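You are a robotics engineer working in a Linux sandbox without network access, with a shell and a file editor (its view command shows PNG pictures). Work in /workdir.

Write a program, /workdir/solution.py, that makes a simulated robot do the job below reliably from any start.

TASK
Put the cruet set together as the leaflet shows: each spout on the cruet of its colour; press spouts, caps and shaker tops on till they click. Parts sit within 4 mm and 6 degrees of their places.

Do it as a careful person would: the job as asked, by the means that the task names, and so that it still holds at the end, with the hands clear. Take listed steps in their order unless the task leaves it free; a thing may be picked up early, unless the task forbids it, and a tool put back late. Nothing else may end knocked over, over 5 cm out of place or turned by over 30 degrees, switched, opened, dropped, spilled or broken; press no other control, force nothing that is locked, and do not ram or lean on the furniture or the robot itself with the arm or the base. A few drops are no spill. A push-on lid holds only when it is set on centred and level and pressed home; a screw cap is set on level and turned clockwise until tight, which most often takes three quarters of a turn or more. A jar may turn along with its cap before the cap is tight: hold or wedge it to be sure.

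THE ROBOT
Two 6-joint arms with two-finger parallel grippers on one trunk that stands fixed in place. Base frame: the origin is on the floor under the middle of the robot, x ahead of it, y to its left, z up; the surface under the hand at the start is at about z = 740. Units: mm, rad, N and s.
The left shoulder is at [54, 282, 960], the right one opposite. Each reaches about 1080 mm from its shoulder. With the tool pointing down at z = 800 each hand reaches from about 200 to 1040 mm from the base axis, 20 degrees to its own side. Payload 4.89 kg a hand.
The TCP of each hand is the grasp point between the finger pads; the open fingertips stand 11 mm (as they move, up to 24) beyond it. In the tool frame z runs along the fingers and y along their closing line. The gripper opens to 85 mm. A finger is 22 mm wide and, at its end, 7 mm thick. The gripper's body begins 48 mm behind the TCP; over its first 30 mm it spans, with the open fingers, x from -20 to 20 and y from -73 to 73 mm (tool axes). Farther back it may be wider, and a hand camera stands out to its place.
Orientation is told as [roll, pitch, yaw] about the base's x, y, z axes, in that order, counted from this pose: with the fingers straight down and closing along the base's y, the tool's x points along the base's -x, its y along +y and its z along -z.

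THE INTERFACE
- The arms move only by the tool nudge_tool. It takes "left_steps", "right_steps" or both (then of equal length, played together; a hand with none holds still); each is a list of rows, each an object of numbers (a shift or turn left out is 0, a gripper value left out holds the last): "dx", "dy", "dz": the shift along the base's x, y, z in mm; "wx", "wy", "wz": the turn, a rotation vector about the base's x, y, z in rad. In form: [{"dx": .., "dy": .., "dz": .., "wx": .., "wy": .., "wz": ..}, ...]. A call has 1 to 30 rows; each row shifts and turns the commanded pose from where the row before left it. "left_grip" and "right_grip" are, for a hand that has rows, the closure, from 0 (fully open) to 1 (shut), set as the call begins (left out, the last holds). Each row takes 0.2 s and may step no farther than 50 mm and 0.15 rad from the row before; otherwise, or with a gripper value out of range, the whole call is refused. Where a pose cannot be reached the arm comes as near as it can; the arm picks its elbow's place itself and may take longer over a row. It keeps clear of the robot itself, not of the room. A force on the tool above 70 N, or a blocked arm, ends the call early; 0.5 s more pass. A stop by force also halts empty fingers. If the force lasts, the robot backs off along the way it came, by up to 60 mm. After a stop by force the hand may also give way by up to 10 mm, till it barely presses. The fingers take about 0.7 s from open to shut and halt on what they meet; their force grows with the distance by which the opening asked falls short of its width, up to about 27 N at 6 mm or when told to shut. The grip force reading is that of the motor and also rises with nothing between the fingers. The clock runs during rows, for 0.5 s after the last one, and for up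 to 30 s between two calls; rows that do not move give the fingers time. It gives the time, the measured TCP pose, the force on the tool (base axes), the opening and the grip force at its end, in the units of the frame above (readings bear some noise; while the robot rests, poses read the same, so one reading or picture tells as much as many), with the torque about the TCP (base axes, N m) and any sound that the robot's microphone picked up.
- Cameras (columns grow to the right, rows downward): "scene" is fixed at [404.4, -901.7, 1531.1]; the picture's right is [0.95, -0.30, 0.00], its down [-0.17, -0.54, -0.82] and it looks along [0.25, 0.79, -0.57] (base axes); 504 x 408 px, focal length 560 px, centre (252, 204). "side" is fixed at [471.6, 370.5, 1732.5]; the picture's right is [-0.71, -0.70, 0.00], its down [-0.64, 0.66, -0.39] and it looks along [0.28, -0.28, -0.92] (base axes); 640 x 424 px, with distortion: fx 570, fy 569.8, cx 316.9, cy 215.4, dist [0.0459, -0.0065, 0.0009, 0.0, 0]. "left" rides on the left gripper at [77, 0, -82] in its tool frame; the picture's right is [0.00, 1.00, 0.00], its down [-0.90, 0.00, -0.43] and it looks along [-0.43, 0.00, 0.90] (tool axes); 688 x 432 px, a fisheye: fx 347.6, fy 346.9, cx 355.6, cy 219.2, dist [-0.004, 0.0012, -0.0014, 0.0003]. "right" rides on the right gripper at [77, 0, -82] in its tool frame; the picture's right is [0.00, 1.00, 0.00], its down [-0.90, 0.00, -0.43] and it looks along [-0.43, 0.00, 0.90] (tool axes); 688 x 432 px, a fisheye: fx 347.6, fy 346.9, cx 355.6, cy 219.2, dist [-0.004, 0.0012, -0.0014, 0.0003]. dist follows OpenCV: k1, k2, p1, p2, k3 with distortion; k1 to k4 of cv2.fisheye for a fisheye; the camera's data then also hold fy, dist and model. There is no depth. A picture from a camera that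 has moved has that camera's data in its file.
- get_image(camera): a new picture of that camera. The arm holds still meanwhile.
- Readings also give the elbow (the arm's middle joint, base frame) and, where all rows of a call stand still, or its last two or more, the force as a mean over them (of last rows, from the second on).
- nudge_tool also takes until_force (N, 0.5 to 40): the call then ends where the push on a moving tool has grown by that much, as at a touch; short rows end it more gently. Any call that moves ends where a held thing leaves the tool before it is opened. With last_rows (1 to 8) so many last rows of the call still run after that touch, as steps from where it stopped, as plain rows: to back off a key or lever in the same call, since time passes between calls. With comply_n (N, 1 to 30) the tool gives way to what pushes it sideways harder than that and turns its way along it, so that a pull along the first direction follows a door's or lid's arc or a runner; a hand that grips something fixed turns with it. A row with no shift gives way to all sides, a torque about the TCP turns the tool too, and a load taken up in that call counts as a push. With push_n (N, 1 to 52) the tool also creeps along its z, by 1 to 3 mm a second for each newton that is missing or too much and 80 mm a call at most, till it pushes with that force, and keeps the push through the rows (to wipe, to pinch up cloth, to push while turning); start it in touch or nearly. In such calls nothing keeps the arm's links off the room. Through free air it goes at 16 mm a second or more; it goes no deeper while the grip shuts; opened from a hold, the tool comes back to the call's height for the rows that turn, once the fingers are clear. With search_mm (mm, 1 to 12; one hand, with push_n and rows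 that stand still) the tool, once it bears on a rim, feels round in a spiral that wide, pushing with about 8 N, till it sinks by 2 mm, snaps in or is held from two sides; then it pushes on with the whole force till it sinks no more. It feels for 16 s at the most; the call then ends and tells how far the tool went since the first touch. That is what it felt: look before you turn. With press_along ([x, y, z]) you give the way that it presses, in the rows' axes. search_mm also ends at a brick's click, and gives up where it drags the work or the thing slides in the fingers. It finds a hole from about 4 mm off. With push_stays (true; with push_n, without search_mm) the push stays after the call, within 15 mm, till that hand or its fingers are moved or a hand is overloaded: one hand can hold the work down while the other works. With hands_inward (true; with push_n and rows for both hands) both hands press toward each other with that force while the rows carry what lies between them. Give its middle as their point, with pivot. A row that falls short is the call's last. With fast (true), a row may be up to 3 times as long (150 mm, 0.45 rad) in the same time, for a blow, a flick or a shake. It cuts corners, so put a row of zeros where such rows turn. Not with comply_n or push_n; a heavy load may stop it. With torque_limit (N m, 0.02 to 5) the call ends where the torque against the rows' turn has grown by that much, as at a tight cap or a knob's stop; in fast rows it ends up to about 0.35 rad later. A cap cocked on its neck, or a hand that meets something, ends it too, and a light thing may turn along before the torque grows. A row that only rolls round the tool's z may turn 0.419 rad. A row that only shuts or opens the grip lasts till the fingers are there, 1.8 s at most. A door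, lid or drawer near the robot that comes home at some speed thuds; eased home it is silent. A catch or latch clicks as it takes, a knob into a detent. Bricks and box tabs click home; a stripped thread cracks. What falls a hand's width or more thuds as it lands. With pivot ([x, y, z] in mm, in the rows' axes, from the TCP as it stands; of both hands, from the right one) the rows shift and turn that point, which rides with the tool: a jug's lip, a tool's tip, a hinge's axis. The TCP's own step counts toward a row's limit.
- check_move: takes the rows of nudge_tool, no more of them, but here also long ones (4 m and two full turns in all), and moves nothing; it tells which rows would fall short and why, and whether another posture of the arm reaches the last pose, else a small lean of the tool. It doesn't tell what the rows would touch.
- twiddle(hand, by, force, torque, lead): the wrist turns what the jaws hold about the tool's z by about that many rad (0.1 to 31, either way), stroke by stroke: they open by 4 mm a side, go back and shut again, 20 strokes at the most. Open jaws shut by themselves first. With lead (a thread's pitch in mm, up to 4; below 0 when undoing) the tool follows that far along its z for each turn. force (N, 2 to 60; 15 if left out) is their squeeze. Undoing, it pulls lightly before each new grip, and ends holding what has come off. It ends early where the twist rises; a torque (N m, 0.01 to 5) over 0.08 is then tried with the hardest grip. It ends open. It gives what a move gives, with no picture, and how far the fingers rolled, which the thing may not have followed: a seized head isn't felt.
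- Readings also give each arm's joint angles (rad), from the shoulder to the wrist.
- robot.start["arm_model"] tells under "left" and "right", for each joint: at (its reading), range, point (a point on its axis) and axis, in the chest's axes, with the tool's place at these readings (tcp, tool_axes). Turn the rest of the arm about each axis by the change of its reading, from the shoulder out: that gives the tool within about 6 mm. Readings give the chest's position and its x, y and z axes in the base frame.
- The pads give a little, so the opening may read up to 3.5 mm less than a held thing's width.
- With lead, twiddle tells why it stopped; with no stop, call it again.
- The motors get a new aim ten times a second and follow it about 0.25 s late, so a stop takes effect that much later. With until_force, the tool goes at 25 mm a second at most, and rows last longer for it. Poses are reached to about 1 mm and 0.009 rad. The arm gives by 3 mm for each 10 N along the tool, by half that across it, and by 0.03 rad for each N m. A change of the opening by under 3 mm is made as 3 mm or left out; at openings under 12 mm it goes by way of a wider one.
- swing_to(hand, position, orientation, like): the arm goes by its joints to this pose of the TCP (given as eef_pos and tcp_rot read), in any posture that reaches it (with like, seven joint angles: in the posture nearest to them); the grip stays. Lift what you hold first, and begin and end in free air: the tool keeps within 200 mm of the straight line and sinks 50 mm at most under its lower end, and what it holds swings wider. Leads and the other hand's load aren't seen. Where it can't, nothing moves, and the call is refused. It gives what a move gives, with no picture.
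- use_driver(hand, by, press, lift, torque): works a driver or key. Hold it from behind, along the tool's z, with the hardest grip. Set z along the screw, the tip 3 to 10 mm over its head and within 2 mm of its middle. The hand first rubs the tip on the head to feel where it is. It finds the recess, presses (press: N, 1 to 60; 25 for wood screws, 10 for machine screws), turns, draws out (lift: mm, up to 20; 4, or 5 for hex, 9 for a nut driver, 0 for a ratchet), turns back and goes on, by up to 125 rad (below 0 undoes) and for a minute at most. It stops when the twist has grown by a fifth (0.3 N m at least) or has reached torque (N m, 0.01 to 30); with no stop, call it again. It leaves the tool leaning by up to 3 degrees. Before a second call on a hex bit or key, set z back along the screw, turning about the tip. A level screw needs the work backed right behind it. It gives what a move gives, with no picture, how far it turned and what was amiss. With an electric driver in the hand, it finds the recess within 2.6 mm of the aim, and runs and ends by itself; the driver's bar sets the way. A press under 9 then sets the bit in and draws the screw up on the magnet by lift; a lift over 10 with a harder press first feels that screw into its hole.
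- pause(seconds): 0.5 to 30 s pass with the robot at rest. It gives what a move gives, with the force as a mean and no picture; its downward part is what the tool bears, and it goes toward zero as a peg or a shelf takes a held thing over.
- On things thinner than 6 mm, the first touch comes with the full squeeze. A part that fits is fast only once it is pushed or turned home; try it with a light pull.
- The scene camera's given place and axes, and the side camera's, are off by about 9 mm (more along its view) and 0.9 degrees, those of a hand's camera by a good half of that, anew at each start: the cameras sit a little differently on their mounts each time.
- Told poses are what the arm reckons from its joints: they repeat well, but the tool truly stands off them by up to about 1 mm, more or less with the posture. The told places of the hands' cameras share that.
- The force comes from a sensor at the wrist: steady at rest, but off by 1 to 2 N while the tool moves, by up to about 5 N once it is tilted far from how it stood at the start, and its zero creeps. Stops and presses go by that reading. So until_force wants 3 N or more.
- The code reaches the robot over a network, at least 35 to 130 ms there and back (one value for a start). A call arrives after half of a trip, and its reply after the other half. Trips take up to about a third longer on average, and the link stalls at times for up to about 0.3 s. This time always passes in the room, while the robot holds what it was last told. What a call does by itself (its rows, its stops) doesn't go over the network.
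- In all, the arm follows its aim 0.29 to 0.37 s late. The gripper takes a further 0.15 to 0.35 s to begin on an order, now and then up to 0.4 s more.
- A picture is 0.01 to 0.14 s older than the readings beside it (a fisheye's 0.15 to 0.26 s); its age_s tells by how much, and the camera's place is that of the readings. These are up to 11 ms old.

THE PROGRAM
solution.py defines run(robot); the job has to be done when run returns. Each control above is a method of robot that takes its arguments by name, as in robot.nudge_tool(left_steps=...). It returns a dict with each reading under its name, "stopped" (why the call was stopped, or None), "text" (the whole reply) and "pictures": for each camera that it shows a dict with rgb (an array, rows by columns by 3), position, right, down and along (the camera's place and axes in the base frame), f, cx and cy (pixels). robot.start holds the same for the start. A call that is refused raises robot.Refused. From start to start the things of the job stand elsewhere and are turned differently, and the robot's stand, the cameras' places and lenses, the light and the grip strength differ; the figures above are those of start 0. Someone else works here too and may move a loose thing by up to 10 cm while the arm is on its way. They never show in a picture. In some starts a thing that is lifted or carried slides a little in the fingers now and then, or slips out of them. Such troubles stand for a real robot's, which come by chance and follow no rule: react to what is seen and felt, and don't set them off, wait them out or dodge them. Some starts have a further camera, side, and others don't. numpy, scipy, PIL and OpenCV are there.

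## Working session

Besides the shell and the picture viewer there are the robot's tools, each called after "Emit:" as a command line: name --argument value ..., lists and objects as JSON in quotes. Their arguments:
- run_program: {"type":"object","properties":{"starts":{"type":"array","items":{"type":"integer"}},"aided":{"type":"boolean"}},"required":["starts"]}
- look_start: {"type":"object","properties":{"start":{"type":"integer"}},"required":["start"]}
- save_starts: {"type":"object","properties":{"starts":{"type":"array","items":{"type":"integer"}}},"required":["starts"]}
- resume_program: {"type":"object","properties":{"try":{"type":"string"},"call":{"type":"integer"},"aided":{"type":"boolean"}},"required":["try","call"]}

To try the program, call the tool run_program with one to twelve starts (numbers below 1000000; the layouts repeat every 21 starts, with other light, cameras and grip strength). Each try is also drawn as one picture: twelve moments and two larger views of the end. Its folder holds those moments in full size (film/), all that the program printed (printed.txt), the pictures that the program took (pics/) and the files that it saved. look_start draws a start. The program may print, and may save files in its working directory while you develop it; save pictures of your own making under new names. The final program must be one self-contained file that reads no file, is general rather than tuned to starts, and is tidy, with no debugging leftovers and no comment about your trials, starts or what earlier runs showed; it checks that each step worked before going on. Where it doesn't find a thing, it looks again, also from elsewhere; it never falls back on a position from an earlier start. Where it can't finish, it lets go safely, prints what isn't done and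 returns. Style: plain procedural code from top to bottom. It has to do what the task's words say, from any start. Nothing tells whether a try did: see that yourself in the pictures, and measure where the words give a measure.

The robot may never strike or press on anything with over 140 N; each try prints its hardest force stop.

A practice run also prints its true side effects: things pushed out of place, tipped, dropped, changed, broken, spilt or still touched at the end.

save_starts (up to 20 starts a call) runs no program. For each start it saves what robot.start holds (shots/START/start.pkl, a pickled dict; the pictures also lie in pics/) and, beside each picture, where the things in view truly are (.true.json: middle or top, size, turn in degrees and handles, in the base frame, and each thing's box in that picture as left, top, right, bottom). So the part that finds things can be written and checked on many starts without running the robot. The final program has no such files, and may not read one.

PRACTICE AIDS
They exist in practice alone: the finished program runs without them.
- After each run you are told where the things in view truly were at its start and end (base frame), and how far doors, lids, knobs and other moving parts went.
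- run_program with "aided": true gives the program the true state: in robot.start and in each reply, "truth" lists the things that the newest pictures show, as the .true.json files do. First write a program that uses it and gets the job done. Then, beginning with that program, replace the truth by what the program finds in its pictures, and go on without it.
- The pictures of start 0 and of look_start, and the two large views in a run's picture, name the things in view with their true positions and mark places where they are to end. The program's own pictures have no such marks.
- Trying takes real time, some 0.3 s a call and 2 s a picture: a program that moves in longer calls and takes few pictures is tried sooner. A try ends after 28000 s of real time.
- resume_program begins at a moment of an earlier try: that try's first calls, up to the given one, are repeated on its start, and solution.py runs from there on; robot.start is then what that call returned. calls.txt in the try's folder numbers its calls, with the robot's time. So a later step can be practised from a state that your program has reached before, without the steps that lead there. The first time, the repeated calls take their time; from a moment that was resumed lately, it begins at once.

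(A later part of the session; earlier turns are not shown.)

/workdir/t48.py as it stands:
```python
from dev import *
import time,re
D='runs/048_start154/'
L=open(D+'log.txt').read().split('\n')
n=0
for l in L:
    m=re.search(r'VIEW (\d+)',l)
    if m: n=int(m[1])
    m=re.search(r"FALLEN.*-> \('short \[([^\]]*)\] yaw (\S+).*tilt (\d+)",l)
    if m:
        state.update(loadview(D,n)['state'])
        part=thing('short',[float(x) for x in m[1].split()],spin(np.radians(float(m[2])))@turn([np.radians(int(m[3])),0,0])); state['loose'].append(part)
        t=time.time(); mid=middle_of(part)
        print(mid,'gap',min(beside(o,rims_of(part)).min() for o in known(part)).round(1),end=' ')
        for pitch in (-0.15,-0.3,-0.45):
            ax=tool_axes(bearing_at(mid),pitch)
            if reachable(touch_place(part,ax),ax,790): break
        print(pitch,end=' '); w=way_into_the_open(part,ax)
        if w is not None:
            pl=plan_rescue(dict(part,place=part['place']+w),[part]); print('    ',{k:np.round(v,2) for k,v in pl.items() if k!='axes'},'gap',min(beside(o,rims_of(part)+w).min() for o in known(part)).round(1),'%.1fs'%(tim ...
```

Emit:
run_program --starts '[169,170,171,172,173,174,175,176,177,178,179,180]'

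```text
start 169: the program ran to its end; ended at 558 s after 346 calls; force stops 0; side effects: none; picture: runs/052_start169/film.png
truly, at the start (base frame, mm): marble cruet stand middle [443.0, 574.0, 763.0], turned -137.0 degrees; short divider middle [475.0, 875.0, 761.0], turned -97.0 degrees; short divider middle [529.0, 868.0, 761.0], turned -97.0 degrees; long divider middle [584.0, 861.0, 761.0], turned -97.0 degrees; brown soy cruet middle [511.0, 378.0, 788.0], turned -85.0 degrees; blue vinegar cruet middle [535.0, 311.0, 788.0], turned 102.0 degrees; yellow patis cruet middle [538.0, 211.0, 788.0], turned 121.0 degrees; red ketchup cruet middle [431.0, 371.0, 788.0], turned -85.0 degrees; square salt shaker middle [439.0, 291.0, 788.0], turned -85.0 degrees; square pepper shaker middle [409.0, 214.0, 788.0], turned 123.0 degrees; brown cruet spout middle [337.0, 253.0, 760.0], turned -85.0 degrees; white spout cap middle [378.0, 964.0, 752.0], turned -97.0 degrees; blue cruet spout middle [326.0, 368.0, 760.0], turned -85.0 degrees; white spout cap middle [371.0, 914.0, 752.0], turned -97.0 degrees; yellow cruet spout middle [342.0, 195.0, 760.0], turned -85.0 degrees; white spout cap middle [365.0, 865.0, 752.0], turned -97.0 degrees
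truly, at the end (base frame, mm): marble cruet stand middle [443.0, 574.0, 763.0], turned -137.0 degrees; short divider middle [422.0, 556.0, 769.0], turned -47.0 degrees; short divider middle [463.0, 593.0, 769.0], turned -47.0 degrees; long divider middle [443.0, 575.0, 769.0], turned -137.0 degrees; brown soy cruet middle [383.0, 557.0, 796.0], turned -47.0 degrees; blue vinegar cruet middle [465.0, 633.0, 796.0], turned 132.0 degrees; yellow patis cruet middle [422.0, 515.0, 796.0], turned 133.0 degrees; red ketchup cruet middle [503.0, 594.0, 796.0], turned -47.0 degrees; square salt shaker middle [462.0, 554.0, 796.0], turned -47.0 degrees; square pepper shaker middle [423.0, 596.0, 796.0], turned -137.0 degrees; brown cruet spout middle [383.0, 557.0, 844.0], turned -36.0 degrees; white spout cap middle [503.0, 594.0, 858.0], turned -130.0 degrees; blue cruet spout middle [465.0, 633.0, 844.0], turned -57.0 degrees; white spout cap middle [422.0, 515.0, 858.0], turned -129.0 degrees; yellow cruet spout middle [422.0, 515.0, 844.0], turned -26.0 degrees; white spout cap middle [465.0, 633.0, 858.0], turned -116.0 degrees
The cruet set is put together.

start 170: the program ran to its end; ended at 598 s after 369 calls; force stops 0; side effects: none; picture: runs/052_start170/film.png
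truly, at the start (base frame, mm): marble cruet stand middle [713.0, 14.0, 763.0], turned 169.0 degrees; short divider middle [989.0, 215.0, 761.0], turned -134.0 degrees; short divider middle [1029.0, 176.0, 761.0], turned -134.0 degrees; long divider middle [1069.0, 138.0, 761.0], turned -134.0 degrees; brown soy cruet middle [676.0, -230.0, 788.0], turned -132.0 degrees; blue vinegar cruet middle [622.0, -289.0, 788.0], turned -132.0 degrees; yellow patis cruet middle [583.0, -341.0, 788.0], turned 51.0 degrees; red ketchup cruet middle [617.0, -176.0, 788.0], turned -132.0 degrees; square salt shaker middle [563.0, -235.0, 788.0], turned -132.0 degrees; square pepper shaker middle [509.0, -294.0, 788.0], turned -132.0 degrees; brown cruet spout middle [466.0, -185.0, 760.0], turned -132.0 degrees; white spout cap middle [963.0, 343.0, 752.0], turned -134.0 degrees; blue cruet spout middle [544.0, -100.0, 760.0], turned -132.0 degrees; white spout cap middle [929.0, 307.0, 752.0], turned -134.0 degrees; yellow cruet spout middle [406.0, -224.0, 760.0], turned -14.0 degrees; white spout cap middle [894.0, 271.0, 752.0], turned -134.0 degrees
truly, at the end (base frame, mm): marble cruet stand middle [713.0, 14.0, 763.0], turned 169.0 degrees; short divider middle [741.0, 8.0, 769.0], turned -101.0 degrees; short divider middle [686.0, 19.0, 769.0], turned -101.0 degrees; long divider middle [714.0, 14.0, 769.0], turned -11.0 degrees; brown soy cruet middle [762.0, -24.0, 796.0], turned -101.0 degrees; blue vinegar cruet middle [652.0, -3.0, 796.0], turned -101.0 degrees; yellow patis cruet middle [774.0, 30.0, 796.0], turned 79.0 degrees; red ketchup cruet middle [663.0, 51.0, 796.0], turned -101.0 degrees; square salt shaker middle [719.0, 41.0, 796.0], turned -101.0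 degrees; square pepper shaker middle [708.0, -13.0, 796.0], turned -101.0 degrees; brown cruet spout middle [762.0, -24.0, 844.0], turned -99.0 degrees; white spout cap middle [663.0, 51.0, 858.0], turned -161.0 degrees; blue cruet spout middle [652.0, -3.0, 844.0], turned -131.0 degrees; white spout cap middle [774.0, 30.0, 858.0], turned -161.0 degrees; yellow cruet spout middle [774.0, 30.0, 844.0], turned -11.0 degrees; white spout cap middle [652.0, -3.0, 858.0], turned -161.0 degrees
The cruet set is put together.

start 171: the program ran to its end; ended at 553 s after 339 calls; force stops 0; side effects: none; picture: runs/052_start171/film.png
truly, at the start (base frame, mm): marble cruet stand middle [448.0, 520.0, 763.0], turned -92.0 degrees; short divider middle [461.0, 810.0, 761.0], turned -101.0 degrees; short divider middle [515.0, 799.0, 761.0], turned -101.0 degrees; long divider middle [569.0, 789.0, 761.0], turned -101.0 degrees; brown soy cruet middle [532.0, 332.0, 788.0], turned -88.0 degrees; blue vinegar cruet middle [535.0, 252.0, 788.0], turned -88.0 degrees; yellow patis cruet middle [539.0, 172.0, 788.0], turned -88.0 degrees; red ketchup cruet middle [452.0, 329.0, 788.0], turned -88.0 degrees; square salt shaker middle [467.0, 245.0, 788.0], turned 89.0 degrees; square pepper shaker middle [459.0, 169.0, 788.0], turned -88.0 degrees; brown cruet spout middle [352.0, 215.0, 760.0], turned -88.0 degrees; white spout cap middle [368.0, 903.0, 752.0], turned -101.0 degrees; blue cruet spout middle [347.0, 331.0, 760.0], turned -88.0 degrees; white spout cap middle [359.0, 854.0, 752.0], turned -101.0 degrees; yellow cruet spout middle [397.0, 167.0, 760.0], turned -173.0 degrees; white spout cap middle [350.0, 805.0, 752.0], turned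 -101.0 degrees
truly, at the end (base frame, mm): marble cruet stand middle [448.0, 520.0, 763.0], turned -92.0 degrees; short divider middle [447.0, 491.0, 769.0], turned 178.0 degrees; short divider middle [449.0, 547.0, 769.0], turned 178.0 degrees; long divider middle [448.0, 520.0, 769.0], turned -92.0 degrees; brown soy cruet middle [417.0, 465.0, 796.0], turned -92.0 degrees; blue vinegar cruet middle [422.0, 577.0, 796.0], turned -3.0 degrees; yellow patis cruet middle [474.0, 463.0, 796.0], turned -92.0 degrees; red ketchup cruet middle [478.0, 574.0, 796.0], turned -92.0 degrees; square salt shaker middle [476.0, 518.0, 796.0], turned 88.0 degrees; square pepper shaker middle [420.0, 521.0, 796.0], turned -1.0 degrees; brown cruet spout middle [417.0, 465.0, 844.0], turned -45.0 degrees; white spout cap middle [478.0, 574.0, 858.0], turned -134.0 degrees; blue cruet spout middle [422.0, 577.0, 844.0], turned -61.0 degrees; white spout cap middle [474.0, 463.0, 858.0], turned -148.0 degrees; yellow cruet spout middle [474.0, 463.0, 844.0], turned -131.0 degrees; white spout cap middle [422.0, 577.0, 858.0], turned -135.0 degrees
The cruet set is put together.

start 172: the program ran to its end; ended at 560 s after 340 calls; force stops 0; side effects: none; picture: runs/052_start172/film.png
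truly, at the start (base frame, mm): marble cruet stand middle [430.0, 514.0, 763.0], turned -46.0 degrees; short divider middle [456.0, 825.0, 761.0], turned -78.0 degrees; short divider middle [510.0, 836.0, 761.0], turned -78.0 degrees; long divider middle [563.0, 847.0, 761.0], turned -78.0 degrees; brown soy cruet middle [540.0, 315.0, 788.0], turned -88.0 degrees; blue vinegar cruet middle [535.0, 221.0, 788.0], turned 165.0 degrees; yellow patis cruet middle [547.0, 156.0, 788.0], turned -88.0 degrees; red ketchup cruet middle [460.0, 312.0, 788.0], turned -88.0 degrees; square salt shaker middle [463.0, 232.0, 788.0], turned -88.0 degrees; square pepper shaker middle [467.0, 152.0, 788.0], turned -88.0 degrees; brown cruet spout middle [381.0, 204.0, 760.0], turned 86.0 degrees; white spout cap middle [335.0, 875.0, 752.0], turned -78.0 degrees; blue cruet spout middle [355.0, 315.0, 760.0], turned -88.0 degrees; white spout cap middle [345.0, 827.0, 752.0], turned -78.0 degrees; yellow cruet spout middle [362.0, 141.0, 760.0], turned -88.0 degrees; white spout cap middle [355.0, 778.0, 752.0], turned -78.0 degrees
truly, at the end (base frame, mm): marble cruet stand middle [430.0, 514.0, 763.0], turned -46.0 degrees; short divider middle [449.0, 494.0, 769.0], turned -136.0 degrees; short divider middle [410.0, 534.0, 769.0], turned -136.0 degrees; long divider middle [430.0, 514.0, 769.0], turned -46.0 degrees; brown soy cruet middle [449.0, 454.0, 796.0], turned -45.0 degrees; blue vinegar cruet middle [372.0, 534.0, 796.0], turned -136.0 degrees; yellow patis cruet middle [489.0, 495.0, 796.0], turned -46.0 degrees; red ketchup cruet middle [412.0, 574.0, 796.0], turned -46.0 degrees; square salt shaker middle [451.0, 533.0, 796.0], turned -46.0 degrees; square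 pepper shaker middle [410.0, 494.0, 796.0], turned -46.0 degrees; brown cruet spout middle [449.0, 454.0, 844.0], turned 131.0 degrees; white spout cap middle [412.0, 574.0, 858.0], turned -109.0 degrees; blue cruet spout middle [372.0, 534.0, 844.0], turned -58.0 degrees; white spout cap middle [489.0, 495.0, 858.0], turned -123.0 degrees; yellow cruet spout middle [489.0, 495.0, 844.0], turned -29.0 degrees; white spout cap middle [372.0, 534.0, 858.0], turned -109.0 degrees
The cruet set is put together.

start 173: the program ran to its end; ended at 693 s after 414 calls; force stops 0; side effects: none; picture: runs/052_start173/film.png
truly, at the start (base frame, mm): marble cruet stand middle [839.0, 172.0, 763.0], turned 164.0 degrees; short divider middle [1020.0, 394.0, 761.0], turned -133.0 degrees; short divider middle [1060.0, 357.0, 761.0], turned -133.0 degrees; long divider middle [1101.0, 320.0, 761.0], turned -133.0 degrees; brown soy cruet middle [739.0, -9.0, 788.0], turned -135.0 degrees; blue vinegar cruet middle [682.0, -65.0, 788.0], turned -135.0 degrees; yellow patis cruet middle [625.0, -121.0, 788.0], turned -135.0 degrees; red ketchup cruet middle [682.0, 48.0, 788.0], turned -135.0 degrees; square salt shaker middle [620.0, -17.0, 788.0], turned 51.0 degrees; square pepper shaker middle [569.0, -65.0, 788.0], turned -135.0 degrees; brown cruet spout middle [465.0, 28.0, 760.0], turned 128.0 degrees; white spout cap middle [992.0, 523.0, 752.0], turned -133.0 degrees; blue cruet spout middle [613.0, 127.0, 760.0], turned -135.0 degrees; white spout cap middle [958.0, 486.0, 752.0], turned -133.0 degrees; yellow cruet spout middle [516.0, -27.0, 760.0], turned 120.0 degrees; white spout cap middle [924.0, 449.0, 752.0], turned -133.0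 degrees
truly, at the end (base frame, mm): marble cruet stand middle [839.0, 172.0, 763.0], turned 164.0 degrees; short divider middle [866.0, 165.0, 769.0], turned -106.0 degrees; short divider middle [812.0, 180.0, 769.0], turned -106.0 degrees; long divider middle [839.0, 172.0, 769.0], turned 164.0 degrees; brown soy cruet middle [885.0, 130.0, 796.0], turned -106.0 degrees; blue vinegar cruet middle [778.0, 160.0, 796.0], turned -106.0 degrees; yellow patis cruet middle [901.0, 183.0, 796.0], turned -105.0 degrees; red ketchup cruet middle [793.0, 214.0, 796.0], turned -106.0 degrees; square salt shaker middle [847.0, 199.0, 796.0], turned 74.0 degrees; square pepper shaker middle [832.0, 146.0, 796.0], turned -106.0 degrees; brown cruet spout middle [885.0, 130.0, 844.0], turned 145.0 degrees; white spout cap middle [793.0, 214.0, 858.0], turned -149.0 degrees; blue cruet spout middle [778.0, 160.0, 844.0], turned -136.0 degrees; white spout cap middle [901.0, 183.0, 858.0], turned -149.0 degrees; yellow cruet spout middle [901.0, 183.0, 844.0], turned 149.0 degrees; white spout cap middle [778.0, 160.0, 858.0], turned -149.0 degrees
The cruet set is put together.

start 174: the program ran to its end; ended at 620 s after 377 calls; force stops 0; side effects: none; picture: runs/052_start174/film.png
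truly, at the start (base frame, mm): marble cruet stand middle [863.0, 18.0, 763.0], turned -137.0 degrees; short divider middle [1028.0, 252.0, 761.0], turned -138.0 degrees; short divider middle [1065.0, 212.0, 761.0], turned -138.0 degrees; long divider middle [1102.0, 171.0, 761.0], turned -138.0 degrees; brown soy cruet middle [757.0, -156.0, 788.0], turned -135.0 degrees; blue vinegar cruet middle [700.0, -212.0, 788.0], turned -135.0 degrees; yellow patis cruet middle [643.0, -269.0, 788.0], turned -135.0 degrees; red ketchup cruet middle [700.0, -99.0, 788.0], turned -135.0 degrees; square salt shaker middle [626.0, -114.0, 788.0], turned 134.0 degrees; square pepper shaker middle [587.0, -212.0, 788.0], turned -135.0 degrees; brown cruet spout middle [486.0, -105.0, 760.0], turned -170.0 degrees; white spout cap middle [1011.0, 383.0, 752.0], turned -138.0 degrees; blue cruet spout middle [631.0, -20.0, 760.0], turned -135.0 degrees; white spout cap middle [974.0, 349.0, 752.0], turned -138.0 degrees; yellow cruet spout middle [571.0, -49.0, 760.0], turned -56.0 degrees; white spout cap middle [937.0, 316.0, 752.0], turned -138.0 degrees
truly, at the end (base frame, mm): marble cruet stand middle [863.0, 18.0, 763.0], turned -137.0 degrees; short divider middle [842.0, -1.0, 769.0], turned 133.0 degrees; short divider middle [883.0, 38.0, 769.0], turned 133.0 degrees; long divider middle [863.0, 18.0, 769.0], turned -137.0 degrees; brown soy cruet middle [803.0, 1.0, 796.0], turned -137.0 degrees; blue vinegar cruet middle [886.0, 77.0, 796.0], turned -137.0 degrees; yellow patis cruet middle [841.0, -41.0, 796.0], turned -138.0 degrees; red ketchup cruet middle [923.0, 36.0, 796.0], turned -136.0 degrees; square salt shaker middle [882.0, -2.0, 796.0], turned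 133.0 degrees; square pepper shaker middle [844.0, 38.0, 796.0], turned -137.0 degrees; brown cruet spout middle [803.0, 1.0, 844.0], turned -127.0 degrees; white spout cap middle [923.0, 36.0, 858.0], turned -156.0 degrees; blue cruet spout middle [886.0, 77.0, 844.0], turned -122.0 degrees; white spout cap middle [841.0, -41.0, 858.0], turned -170.0 degrees; yellow cruet spout middle [841.0, -41.0, 844.0], turned -44.0 degrees; white spout cap middle [886.0, 77.0, 858.0], turned -155.0 degrees
The cruet set is put together.

start 175: the program ran to its end; ended at 674 s after 419 calls; force stops 0; side effects: none; picture: runs/052_start175/film.png
truly, at the start (base frame, mm): marble cruet stand middle [805.0, 136.0, 763.0], turned -151.0 degrees; short divider middle [1010.0, 379.0, 761.0], turned -125.0 degrees; short divider middle [1055.0, 348.0, 761.0], turned -125.0 degrees; long divider middle [1100.0, 316.0, 761.0], turned -125.0 degrees; brown soy cruet middle [700.0, -39.0, 788.0], turned -133.0 degrees; blue vinegar cruet middle [645.0, -97.0, 788.0], turned -133.0 degrees; yellow patis cruet middle [590.0, -156.0, 788.0], turned -133.0 degrees; red ketchup cruet middle [642.0, 16.0, 788.0], turned -133.0 degrees; square salt shaker middle [587.0, -42.0, 788.0], turned -133.0 degrees; square pepper shaker middle [532.0, -101.0, 788.0], turned -133.0 degrees; brown cruet spout middle [491.0, 8.0, 760.0], turned -133.0 degrees; white spout cap middle [964.0, 502.0, 752.0], turned -125.0 degrees; blue cruet spout middle [570.0, 93.0, 760.0], turned -133.0 degrees; white spout cap middle [936.0, 462.0, 752.0], turned -125.0 degrees; yellow cruet spout middle [472.0, -80.0, 760.0], turned 58.0 degrees; white spout cap middle [907.0, 421.0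, 752.0], turned -125.0 degrees
truly, at the end (base frame, mm): marble cruet stand middle [805.0, 136.0, 763.0], turned -151.0 degrees; short divider middle [780.0, 122.0, 769.0], turned 119.0 degrees; short divider middle [829.0, 149.0, 769.0], turned -61.0 degrees; long divider middle [805.0, 136.0, 769.0], turned -152.0 degrees; brown soy cruet middle [742.0, 134.0, 796.0], turned -152.0 degrees; blue vinegar cruet middle [841.0, 187.0, 796.0], turned -60.0 degrees; yellow patis cruet middle [769.0, 84.0, 796.0], turned -151.0 degrees; red ketchup cruet middle [868.0, 138.0, 796.0], turned -152.0 degrees; square salt shaker middle [818.0, 111.0, 796.0], turned -152.0 degrees; square pepper shaker middle [792.0, 160.0, 796.0], turned -151.0 degrees; brown cruet spout middle [742.0, 134.0, 844.0], turned -123.0 degrees; white spout cap middle [868.0, 138.0, 858.0], turned -158.0 degrees; blue cruet spout middle [841.0, 187.0, 844.0], turned -119.0 degrees; white spout cap middle [769.0, 84.0, 858.0], turned -170.0 degrees; yellow cruet spout middle [769.0, 84.0, 844.0], turned 87.0 degrees; white spout cap middle [841.0, 187.0, 858.0], turned -152.0 degrees
The cruet set is put together.

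start 176: the program ran to its end; ended at 670 s after 399 calls; force stops 0; side effects: none; picture: runs/052_start176/film.png
truly, at the start (base frame, mm): marble cruet stand middle [800.0, 58.0, 763.0], turned 121.0 degrees; short divider middle [1013.0, 295.0, 761.0], turned -140.0 degrees; short divider middle [1048.0, 252.0, 761.0], turned -140.0 degrees; long divider middle [1083.0, 210.0, 761.0], turned -140.0 degrees; brown soy cruet middle [705.0, -112.0, 788.0], turned -130.0 degrees; blue vinegar cruet middle [653.0, -173.0, 788.0], turned -130.0 degrees; yellow patis cruet middle [601.0, -234.0, 788.0], turned -130.0 degrees; red ketchup cruet middle [644.0, -60.0, 788.0], turned -130.0 degrees; square salt shaker middle [592.0, -121.0, 788.0], turned -130.0 degrees; square pepper shaker middle [540.0, -182.0, 788.0], turned -130.0 degrees; brown cruet spout middle [494.0, -75.0, 760.0], turned -130.0 degrees; white spout cap middle [1002.0, 426.0, 752.0], turned -140.0 degrees; blue cruet spout middle [569.0, 13.0, 760.0], turned -130.0 degrees; white spout cap middle [963.0, 394.0, 752.0], turned -140.0 degrees; yellow cruet spout middle [456.0, -119.0, 760.0], turned -130.0 degrees; white spout cap middle [925.0, 362.0, 752.0], turned -140.0 degrees
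truly, at the end (base frame, mm): marble cruet stand middle [800.0, 58.0, 763.0], turned 121.0 degrees; short divider middle [814.0, 34.0, 769.0], turned -148.0 degrees; short divider middle [785.0, 82.0, 769.0], turned -148.0 degrees; long divider middle [800.0, 58.0, 769.0], turned -58.0 degrees; brown soy cruet middle [805.0, -5.0, 796.0], turned -148.0 degrees; blue vinegar cruet middle [747.0, 91.0, 796.0], turned -148.0 degrees; yellow patis cruet middle [853.0, 25.0, 796.0], turned -59.0 degrees; red ketchup cruet middle [795.0, 120.0, 796.0], turned -148.0 degrees; square salt shaker middle [825.0, 73.0, 796.0], turned -149.0 degrees; square pepper shaker middle [776.0, 44.0, 796.0], turned -149.0 degrees; brown cruet spout middle [805.0, -5.0, 844.0], turned -143.0 degrees; white spout cap middle [795.0, 120.0, 858.0], turned -170.0 degrees; blue cruet spout middle [747.0, 91.0, 844.0], turned -144.0 degrees; white spout cap middle [853.0, 25.0, 858.0], turned 176.0 degrees; yellow cruet spout middle [853.0, 25.0, 844.0], turned -100.0 degrees; white spout cap middle [747.0, 91.0, 858.0], turned -154.0 degrees
The cruet set is put together.

start 177: the program ran to its end; ended at 593 s after 375 calls; force stops 0; side effects: none; picture: runs/052_start177/film.png
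truly, at the start (base frame, mm): marble cruet stand middle [824.0, -20.0, 763.0], turned -64.0 degrees; short divider middle [1023.0, 247.0, 761.0], turned -138.0 degrees; short divider middle [1060.0, 206.0, 761.0], turned -138.0 degrees; long divider middle [1097.0, 165.0, 761.0], turned -138.0 degrees; brown soy cruet middle [692.0, -171.0, 788.0], turned -131.0 degrees; blue vinegar cruet middle [639.0, -232.0, 788.0], turned -131.0 degrees; yellow patis cruet middle [587.0, -292.0, 788.0], turned -131.0 degrees; red ketchup cruet middle [631.0, -119.0, 788.0], turned -131.0 degrees; square salt shaker middle [579.0, -179.0, 788.0], turned -131.0 degrees; square pepper shaker middle [526.0, -240.0, 788.0], turned -131.0 degrees; brown cruet spout middle [480.0, -133.0, 760.0], turned -131.0 degrees; white spout cap middle [1006.0, 377.0, 752.0], turned -138.0 degrees; blue cruet spout middle [556.0, -45.0, 760.0], turned -131.0 degrees; white spout cap middle [969.0, 344.0, 752.0], turned -138.0 degrees; yellow cruet spout middle [426.0, -180.0, 760.0], turned -36.0 degrees; white spout cap middle [932.0, 310.0, 752.0], turned -138.0 degrees
truly, at the end (base frame, mm): marble cruet stand middle [824.0, -20.0, 763.0], turned -64.0 degrees; short divider middle [836.0, -45.0, 769.0], turned -154.0 degrees; short divider middle [811.0, 6.0, 769.0], turned -154.0 degrees; long divider middle [824.0, -20.0, 769.0], turned 116.0 degrees; brown soy cruet middle [822.0, -82.0, 796.0], turned -154.0 degrees; blue vinegar cruet middle [775.0, 19.0, 796.0], turned -154.0 degrees; yellow patis cruet middle [873.0, -58.0, 796.0], turned -64.0 degrees; red ketchup cruet middle [824.0, 43.0, 796.0], turned -155.0 degrees; square salt shaker middle [850.0, -8.0, 796.0],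 turned -64.0 degrees; square pepper shaker middle [799.0, -32.0, 796.0], turned -155.0 degrees; brown cruet spout middle [822.0, -82.0, 844.0], turned -108.0 degrees; white spout cap middle [824.0, 43.0, 858.0], turned -158.0 degrees; blue cruet spout middle [775.0, 19.0, 844.0], turned -122.0 degrees; white spout cap middle [873.0, -58.0, 858.0], turned -158.0 degrees; yellow cruet spout middle [873.0, -58.0, 844.0], turned -11.0 degrees; white spout cap middle [775.0, 19.0, 858.0], turned -156.0 degrees
The cruet set is put together.

start 178: the program ran to its end; ended at 570 s after 368 calls; force stops 0; side effects: none; picture: runs/052_start178/film.png
truly, at the start (base frame, mm): marble cruet stand middle [733.0, 73.0, 763.0], turned -152.0 degrees; short divider middle [991.0, 239.0, 761.0], turned -136.0 degrees; short divider middle [1029.0, 199.0, 761.0], turned -136.0 degrees; long divider middle [1068.0, 160.0, 761.0], turned -136.0 degrees; brown soy cruet middle [663.0, -151.0, 788.0], turned -136.0 degrees; blue vinegar cruet middle [606.0, -207.0, 788.0], turned -136.0 degrees; yellow patis cruet middle [549.0, -263.0, 788.0], turned -136.0 degrees; red ketchup cruet middle [607.0, -94.0, 788.0], turned -136.0 degrees; square salt shaker middle [572.0, -152.0, 788.0], turned 144.0 degrees; square pepper shaker middle [493.0, -206.0, 788.0], turned -136.0 degrees; brown cruet spout middle [456.0, -95.0, 760.0], turned -136.0 degrees; white spout cap middle [970.0, 369.0, 752.0], turned -136.0 degrees; blue cruet spout middle [539.0, -14.0, 760.0], turned -136.0 degrees; white spout cap middle [934.0, 334.0, 752.0], turned -136.0 degrees; yellow cruet spout middle [395.0, -130.0, 760.0], turned -134.0 degrees; white spout cap middle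 [898.0, 299.0, 752.0], turned -136.0 degrees
truly, at the end (base frame, mm): marble cruet stand middle [733.0, 73.0, 763.0], turned -152.0 degrees; short divider middle [708.0, 60.0, 769.0], turned 118.0 degrees; short divider middle [758.0, 86.0, 769.0], turned 118.0 degrees; long divider middle [733.0, 74.0, 769.0], turned -152.0 degrees; brown soy cruet middle [671.0, 71.0, 796.0], turned -61.0 degrees; blue vinegar cruet middle [770.0, 124.0, 796.0], turned -151.0 degrees; yellow patis cruet middle [697.0, 23.0, 796.0], turned -152.0 degrees; red ketchup cruet middle [796.0, 74.0, 796.0], turned -152.0 degrees; square salt shaker middle [748.0, 49.0, 796.0], turned 119.0 degrees; square pepper shaker middle [721.0, 98.0, 796.0], turned -152.0 degrees; brown cruet spout middle [671.0, 71.0, 844.0], turned -107.0 degrees; white spout cap middle [796.0, 74.0, 858.0], turned -153.0 degrees; blue cruet spout middle [770.0, 124.0, 844.0], turned -122.0 degrees; white spout cap middle [697.0, 23.0, 858.0], turned -170.0 degrees; yellow cruet spout middle [697.0, 23.0, 844.0], turned -106.0 degrees; white spout cap middle [770.0, 124.0, 858.0], turned -154.0 degrees
The cruet set is put together.

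start 179: the program ran to its end; ended at 590 s after 387 calls; force stops 0; side effects: none; picture: runs/052_start179/film.png
truly, at the start (base frame, mm): marble cruet stand middle [778.0, 175.0, 763.0], turned -30.0 degrees; short divider middle [1034.0, 376.0, 761.0], turned -133.0 degrees; short divider middle [1074.0, 339.0, 761.0], turned -133.0 degrees; long divider middle [1115.0, 301.0, 761.0], turned -133.0 degrees; brown soy cruet middle [731.0, -47.0, 788.0], turned -128.0 degrees; blue vinegar cruet middle [663.0, -101.0, 788.0], turned 42.0 degrees; yellow patis cruet middle [633.0, -174.0, 788.0], turned -128.0 degrees; red ketchup cruet middle [668.0, 2.0, 788.0], turned -128.0 degrees; square salt shaker middle [594.0, -47.0, 788.0], turned 14.0 degrees; square pepper shaker middle [570.0, -124.0, 788.0], turned -128.0 degrees; brown cruet spout middle [518.0, -20.0, 760.0], turned -128.0 degrees; white spout cap middle [1005.0, 504.0, 752.0], turned -133.0 degrees; blue cruet spout middle [590.0, 72.0, 760.0], turned -128.0 degrees; white spout cap middle [971.0, 467.0, 752.0], turned -133.0 degrees; yellow cruet spout middle [497.0, -101.0, 760.0], turned -2.0 degrees; white spout cap middle [937.0, 431.0, 752.0], turned -133.0 degrees
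truly, at the end (base frame, mm): marble cruet stand middle [778.0, 175.0, 763.0], turned -30.0 degrees; short divider middle [802.0, 161.0, 769.0], turned -120.0 degrees; short divider middle [754.0, 190.0, 769.0], turned -120.0 degrees; long divider middle [778.0, 175.0, 769.0], turned -30.0 degrees; brown soy cruet middle [814.0, 123.0, 796.0], turned -120.0 degrees; blue vinegar cruet middle [716.0, 179.0, 796.0], turned 61.0 degrees; yellow patis cruet middle [841.0, 172.0, 796.0], turned -120.0 degrees; red ketchup cruet middle [744.0, 227.0, 796.0], turned -120.0 degrees; square salt shaker middle [793.0, 199.0, 796.0], turned 61.0 degrees; square pepper shaker middle [764.0, 151.0, 796.0], turned -119.0 degrees; brown cruet spout middle [814.0, 123.0, 844.0], turned -114.0 degrees; white spout cap middle [744.0, 227.0, 858.0], turned -148.0 degrees; blue cruet spout middle [716.0, 179.0, 844.0], turned -113.0 degrees; white spout cap middle [841.0, 172.0, 858.0], turned -148.0 degrees; yellow cruet spout middle [841.0, 172.0, 844.0], turned 44.0 degrees; white spout cap middle [716.0, 179.0, 858.0], turned -148.0 degrees
The cruet set is put together.

start 180: the program ran to its end; ended at 603 s after 383 calls; force stops 0; side effects: none; picture: runs/052_start180/film.png
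truly, at the start (base frame, mm): marble cruet stand middle [764.0, 96.0, 763.0], turned -139.0 degrees; short divider middle [997.0, 276.0, 761.0], turned -137.0 degrees; short divider middle [1034.0, 236.0, 761.0], turned -137.0 degrees; long divider middle [1071.0, 195.0, 761.0], turned -137.0 degrees; brown soy cruet middle [718.0, -127.0, 788.0], turned -136.0 degrees; blue vinegar cruet middle [660.0, -162.0, 788.0], turned 138.0 degrees; yellow patis cruet middle [603.0, -238.0, 788.0], turned -136.0 degrees; red ketchup cruet middle [663.0, -69.0, 788.0], turned -136.0 degrees; square salt shaker middle [605.0, -125.0, 788.0], turned -136.0 degrees; square pepper shaker middle [489.0, -135.0, 788.0], turned 138.0 degrees; brown cruet spout middle [512.0, -69.0, 760.0], turned -136.0 degrees; white spout cap middle [979.0, 406.0, 752.0], turned -137.0 degrees; blue cruet spout middle [596.0, 11.0, 760.0], turned -136.0 degrees; white spout cap middle [942.0, 373.0, 752.0], turned -137.0 degrees; yellow cruet spout middle [442.0, -86.0, 760.0], turned -80.0 degrees; white spout cap middle [905.0, 339.0, 752.0], turned -137.0 degrees
truly, at the end (base frame, mm): marble cruet stand middle [764.0, 96.0, 763.0], turned -139.0 degrees; short divider middle [743.0, 78.0, 769.0], turned 131.0 degrees; short divider middle [785.0, 114.0, 769.0], turned 131.0 degrees; long divider middle [764.0, 97.0, 769.0], turned -139.0 degrees; brown soy cruet middle [704.0, 80.0, 796.0], turned -139.0 degrees; blue vinegar cruet middle [789.0, 153.0, 796.0], turned 131.0 degrees; yellow patis cruet middle [740.0, 38.0, 796.0], turned -139.0 degrees; red ketchup cruet middle [825.0, 111.0, 796.0], turned -140.0 degrees; square salt shaker middle [782.0, 75.0, 796.0], turned -140.0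 degrees; square pepper shaker middle [746.0, 117.0, 796.0], turned 130.0 degrees; brown cruet spout middle [704.0, 80.0, 844.0], turned -111.0 degrees; white spout cap middle [825.0, 111.0, 858.0], turned -159.0 degrees; blue cruet spout middle [789.0, 153.0, 844.0], turned -126.0 degrees; white spout cap middle [740.0, 38.0, 858.0], turned -157.0 degrees; yellow cruet spout middle [740.0, 38.0, 844.0], turned -40.0 degrees; white spout cap middle [789.0, 153.0, 858.0], turned -157.0 degrees
The cruet set is put together.
```

```bash
cd /workdir && python3 - <<'E'
import re
s=open('t47.py').read()
new='''R={
169:[(443,574,-137),(422,556,-47),(463,593,-47),(443,575,-137),(383,557,-47),(465,633,132),(422,515,133),(503,594,-47),(462,554,-47),(423,596,-137)],
170:[(713,14,169),(741,8,-101),(686,19,-101),(714,14,-11),(762,-24,-101),(652,-3,-101),(774,30,79),(663,51,-101),(719,41,-101),(708,-13,-101)],
171:[(448,520,-92),(447,491,178),(449,547,178),(448,520,-92),(417,465,-92),(422,577,-3),(474,463,-92),(478,574,-92),(476,518,88),(420,521,-1)],
172:[(430,514,-46),(449,494,-136),(410,534,-136),(430,514,-46),(449,454,-45),(372,534,-136),(489,495,-46),(412,574,-46),(451,533,-46),(410,494,-46)],
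173:[(839,172,164),(866,165,-106),(812,180,-106),(839,172,164),(885,130,-106),(778,160,-106),(901,183,-105),(793,214,-106),(847,199,74),(832,146,-106)],
174:[(863,18,-137),(842,-1,133),(883,38,133),(863,18,-137),(803,1,-137),(886,77,-137),(841,-41,-138),(923,36,-136),(882,-2,133),(844,38,-137)],
175:[(805,136,-151),(780,122,119),(829,149,-61),(805,136,-152),(742,134,-152),(841,187,-60),(769,84,-151),(868,138,-152),(818,111,-152),(792,160,-151)],
176:[(800,58,121),(814,34,-148),(785,82,-148),(800,58,-58),(805,-5,-148),(747,91,-148),(853,25,-59),(795,120,-148),(825,73,-149),(776,44,-149)],
177:[(824,-20,-64),(836,-45,-154),(811,6,-154),(824,-20,116),(822,-82,-154),(775,19,-154),(873,-58,-64),(824,43,-155),(850,-8,-64),(799,-32,-155)],
178:[(733,73,-152),(708,60,118),(758,86,118),(733,74,-152),(671,71,-61),(770,124,-151),(697,23,-152),(796,74,-152),(748,49,119),(721,98,-152)],
179:[(778,175,-30),(802,161,-120),(754,190,-120),(778,175,-30),(814,123,-120),(716,179,61),(841,172,-120),(744,227,-120),(793,199,61),(764,151,-119)],
180:[(764,96,-139),(743,78,131),(785,114,131),(764,97,-139),(704,80,-139),(789,153,131),(740,38,-139),(825,111,-140),(782,75,-140),(746,117,130)]}
tiles=[]'''
s=re.sub(r'R=\{.*?\}\ntiles=\[\]',new,s,flags=re.S).replace('051','052')
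open('t48.py','w').write(s)
E
python3 t48.py; for s in $(seq 169 180); do echo -n "$s: "; grep pause runs/052_start$s/calls.txt | awk '{printf "%s@%s ", $1,$2}'; echo; done; cmp solution.py solution_0051.py && cmp solution.py runs/052_start180/solution.py && echo same; grep -n "#" solution.py; grep -n "print(" solution.py; sed -n 1,60p solution.py; python3 -m pyflakes solution.py 2>&1 | head
```

```text
169 mm 2.3 deg 1
170 mm 1.2 deg 0
171 mm 1.1 deg 1
172 mm 1.8 deg 1
173 mm 1.2 deg 1
174 mm 1.2 deg 1
175 mm 0.9 deg 1
176 mm 1.2 deg 1
177 mm 1.5 deg 1
178 mm 2.0 deg 1
179 mm 1.5 deg 1
180 mm 1.4 deg 1
169: 
170: 
171: 
172: 
173: 68@128.1 
174: 
175: 78@132.5 
176: 58@113.7 
177: 
178: 
179: 
180: 
same
7:# Heights in the base frame (mm).
12:# The leaflet: the cell of each bottle in the stand, and for each step the part, what carries it and its foot there.
24:# Colours as the logarithms of red to green, of blue to green and of brightness to that of the whole picture.
27:# The hues of the wooden and of the plain parts, and how far the light may change them.
29:# For each part: the fingertips' height over its foot, its width there, the opening to come with, how deep it goes in.
35:# A shape is a stack of solids (foot, top, half length, half width, corner radius) over the middle of its foot.
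49:# Further level lines (height, half length, half width, corner radius) that show on a shape.
53:# The sides of the dividers' notches (place along the divider, foot, top).
55:# The angles by which a fallen part may be tipped over, and turned about its own axis or, a divider, sloped.
59:# The lines by which a shape is first spotted, and those along which its colour is read.
67:# How well a standing part has to show to be believed, where it is expected (glare may hide much) and elsewhere.
70:# The turn after which a shape looks the same (0 if it is round).
180:# ---------------------------------------------------------------- pictures
238:# ---------------------------------------------------------------- fitting shapes to edges
478:# ---------------------------------------------------------------- spotting things
566:# ---------------------------------------------------------------- moving
726:# ---------------------------------------------------------------- what is where
1074:# ---------------------------------------------------------------- taking hold
1280:# ---------------------------------------------------------------- standing fallen parts up
1503:# ---------------------------------------------------------------- putting parts in
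1639:# ---------------------------------------------------------------- the grey tray
1698:# ---------------------------------------------------------------- the job
1749:            print(f"{fault}: {', '.join(names)}.")
1751:        print('The cruet set is put together.')
1774:        print('Nothing is done: the stand was not found.')
1781:        print(f'The robot refused a move: {reason}')
"""Puts the cruet set together in the order of its leaflet, with one arm and that arm's hand camera."""
import cv2
import numpy as np
from scipy.optimize import least_squares, linear_sum_assignment
from scipy.spatial.transform import Rotation

# Heights in the base frame (mm).
TABLE = 740.0
TRAY_FLOOR = TABLE + 4
STAND_FLOOR = TABLE + 12

# The leaflet: the cell of each bottle in the stand, and for each step the part, what carries it and its foot there.
CELLS = {'brown': (-56, 28), 'black': (0, 28), 'blue': (56, 28),
         'yellow': (-56, -28), 'white': (0, -28), 'red': (56, -28)}
SHAKERS, CRUETS = ('black', 'white'), ('brown', 'blue', 'yellow', 'red')
STEPS = ([dict(name=f'short divider {k + 1}', shape='short', on='stand', foot=(x, 0, 12), yaw=np.pi / 2)
          for k, x in enumerate((-28, 28))]
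         + [dict(name='long divider', shape='long', on='stand', foot=(0, 0, 12))]
         + [dict(name=f'{c} bottle', shape='bottle', colour=c, on='stand', foot=(*CELLS[c], 12)) for c in SHAKERS]
         + [dict(name=f'{c} shaker top', shape='top', on=f'{c} bottle', foot=(0, 0, 76)) for c in SHAKERS]
         + [dict(name=f'{c} bottle', shape='bottle', colour=c, on='stand', foot=(*CELLS[c], 12)) for c in CRUETS]
         + [dict(name=f'{c} spout', shape='spout', colour=c, on=f'{c} bottle', foot=(0, 0, 76)) for c in CRUETS]
         + [dict(name=f'{c} spout cap', shape='cap', on=f'{c} spout', foot=(0, 0, 22)) for c in CRUETS])
# Colours as the logarithms of red to green, of blue to green and of brightness to that of the whole picture.
COLOURS = {'black': (0, 0, -0.6), 'white': (0, 0, 0.65), 'brown': (0.33, -0.18, -0.45), 'red': (0.95, -0.06, -0.1),
           'yellow': (0.15, -0.9, 0.35), 'blue': (-0.4, 0.42, 0.1)}
# The hues of the wooden and of the plain parts, and how far the light may change them.
HUES = {'short': (0.48, -0.43, 0.52), 'long': (0.48, -0.43, 0.52), 'top': (0, 0, 0.3), 'cap': (0, 0, 0.3)}
# For each part: the fingertips' height over its foot, its width there, the opening to come with, how deep it goes in.
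GRIPS = {'short': (21, 6, 22, 34), 'long': (21, 6, 22, 34), 'bottle': (67, 33.6, 47, 34),
         'top': (1.5, 35.7, 46, 12), 'spout': (1.5, 35.7, 46, 12), 'cap': (1.5, 16, 27, 10)}
DIVIDERS, LIDS = ('short', 'long'), ('top', 'spout', 'cap')
TRAYS = {'teal': ('bottle', 'spout'), 'grey': ('long', 'short', 'top', 'cap')}

# A shape is a stack of solids (foot, top, half length, half width, corner radius) over the middle of its foot.
SOLIDS = {
    'stand': [(0, 46, 93, 65, 0)],
    'tray': [(0, 12, 130, 150, 18)],
    'easel': [(0, 100, 260, 130, 0), (100, 200, 260, 90, 0), (200, 330, 260, 50, 0)],
    'short': [(0, 34, 56, 3, 0)],
    'long': [(0, 34, 84, 3, 0)],
    'bottle': [(1.3, 59, 23, 23, 2.5), (59, 76.2, 16.6, 16.6, 16.6), (76.2, 88, 12.8, 12.8, 12.8)],
    'spout': [(0, 14.5, 18, 18, 18), (14.5, 22, 8, 8, 8), (22, 31, 4, 4, 4)],
    'top': [(0, 14.5, 18, 18, 18)],
    'cap': [(0, 14.6, 8.1, 8.1, 8.1)],
    'clip': [(0, 10, 6.5, 8.5, 0)],
}
HOLLOWS = {'stand': (12, 60, 81, 53, 0), 'tray': (4, 30, 126, 146, 14)}
# Further level lines (height, half length, half width, corner radius) that show on a shape.
LINES = {'stand': [(46, 81, 53, 0)], 'bottle': [(88, 10.4, 10.4, 10.4)],
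         'spout': [(32, 1.3, 1.3, 1.3), (0, 14.3, 14.3, 14.3)], 'top': [(16, 16.6, 16.6, 16.6), (0, 14.3, 14.3, 14.3)],
         'cap': [(16, 6.8, 6.8, 6.8), (0, 4.2, 4.2, 4.2)]}
# The sides of the dividers' notches (place along the divider, foot, top).
NOTCHES = {'short': [(x, 17, 34) for x in (-3.5, 3.5)], 'long': [(x, 0, 17) for x in (-31.5, -24.5, 24.5, 31.5)]}
# The angles by which a fallen part may be tipped over, and turned about its own axis or, a divider, sloped.
TIPS = {**{divider: [(0, 0), (1.57, 0), (0, 0.33), (1.57, 0.33)] for divider in DIVIDERS},
        'bottle': [(0, 0), (0.4, 0), (1.1, 0), (1.1, 0.78), (1.57, 0), (1.57, 0.78), (1.9, 0)],
        **{lid: [(angle, 0) for angle in (0, 0.7, 1.57, 2.31, np.pi)] for lid in LIDS}}
# The lines by which a shape is first spotted, and those along which its colour is read.
MARKS = {'stand': [(46, 93, 65, 0), (46, 81, 53, 0)], 'tray': [(12, 130, 150, 18)], 'short': [(34, 56, 3, 0)],
python3.13: No module named pyflakes
```

View /workdir/v/end052.png

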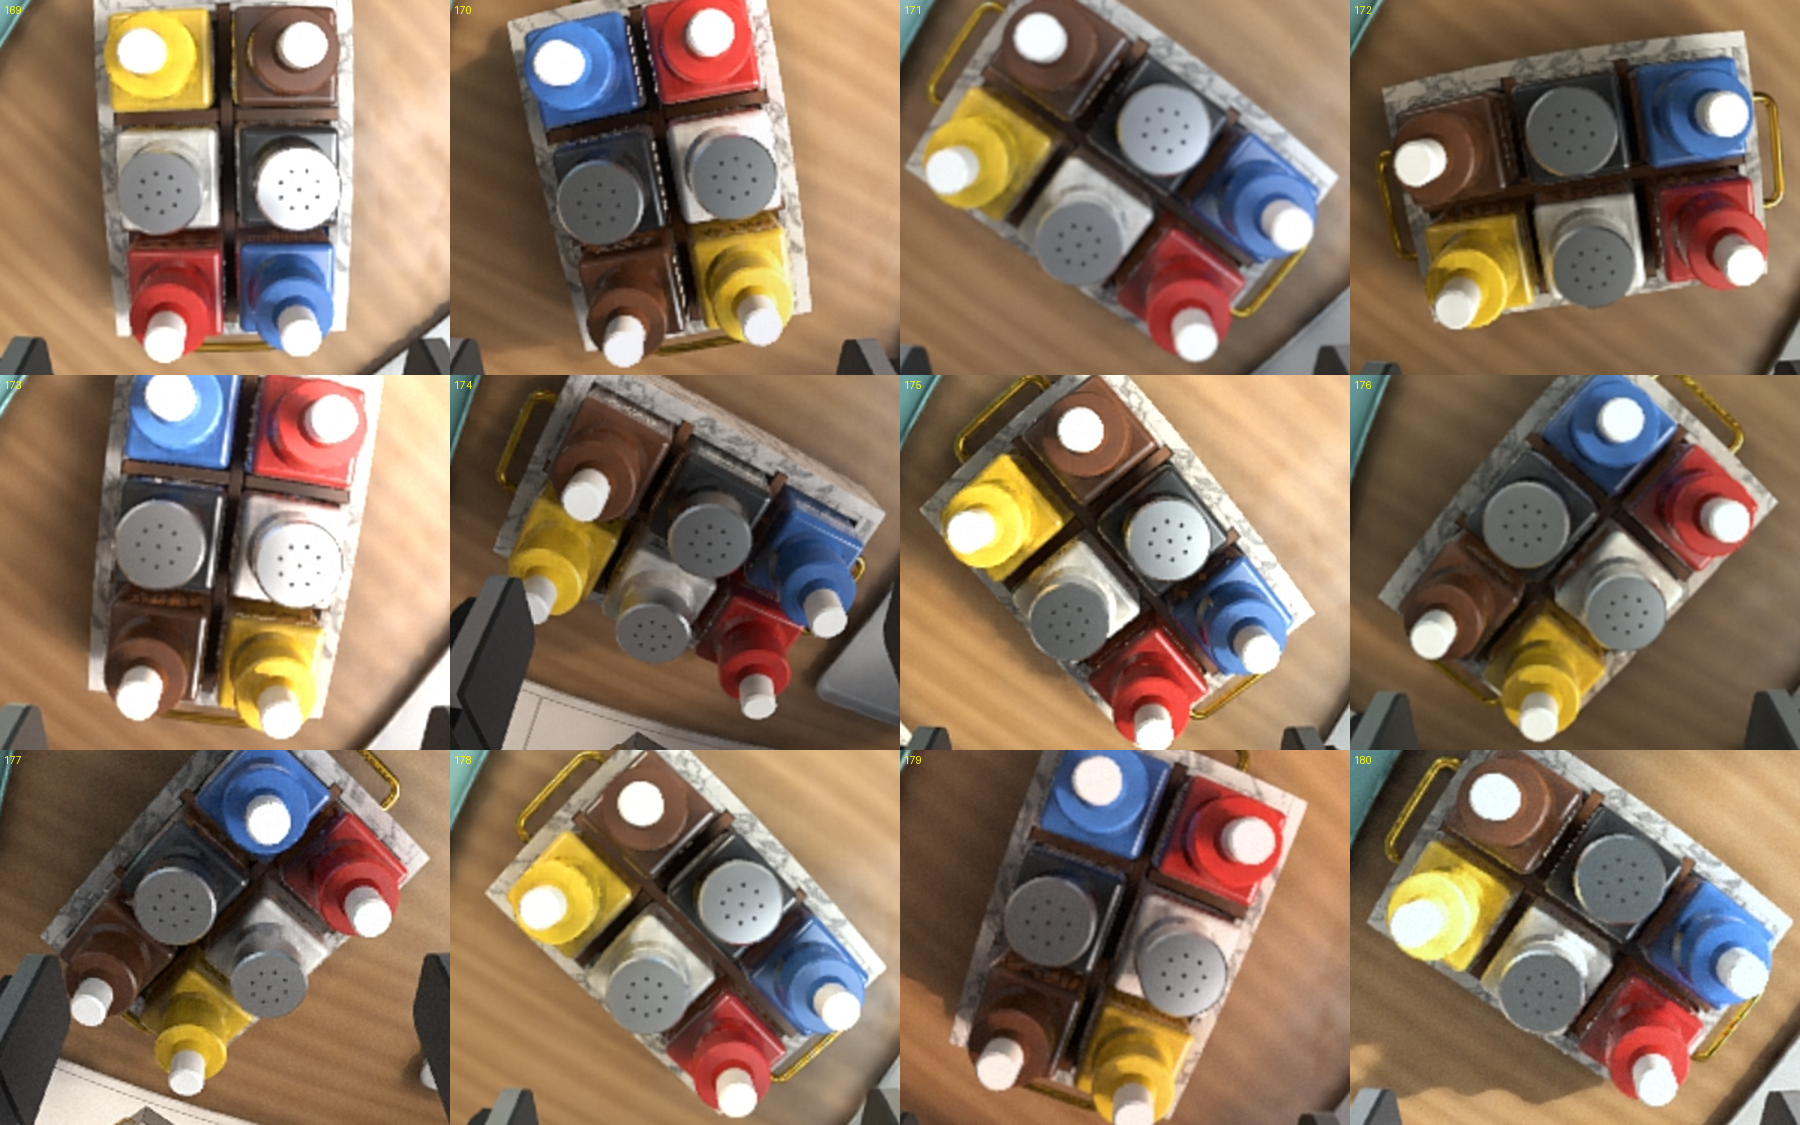

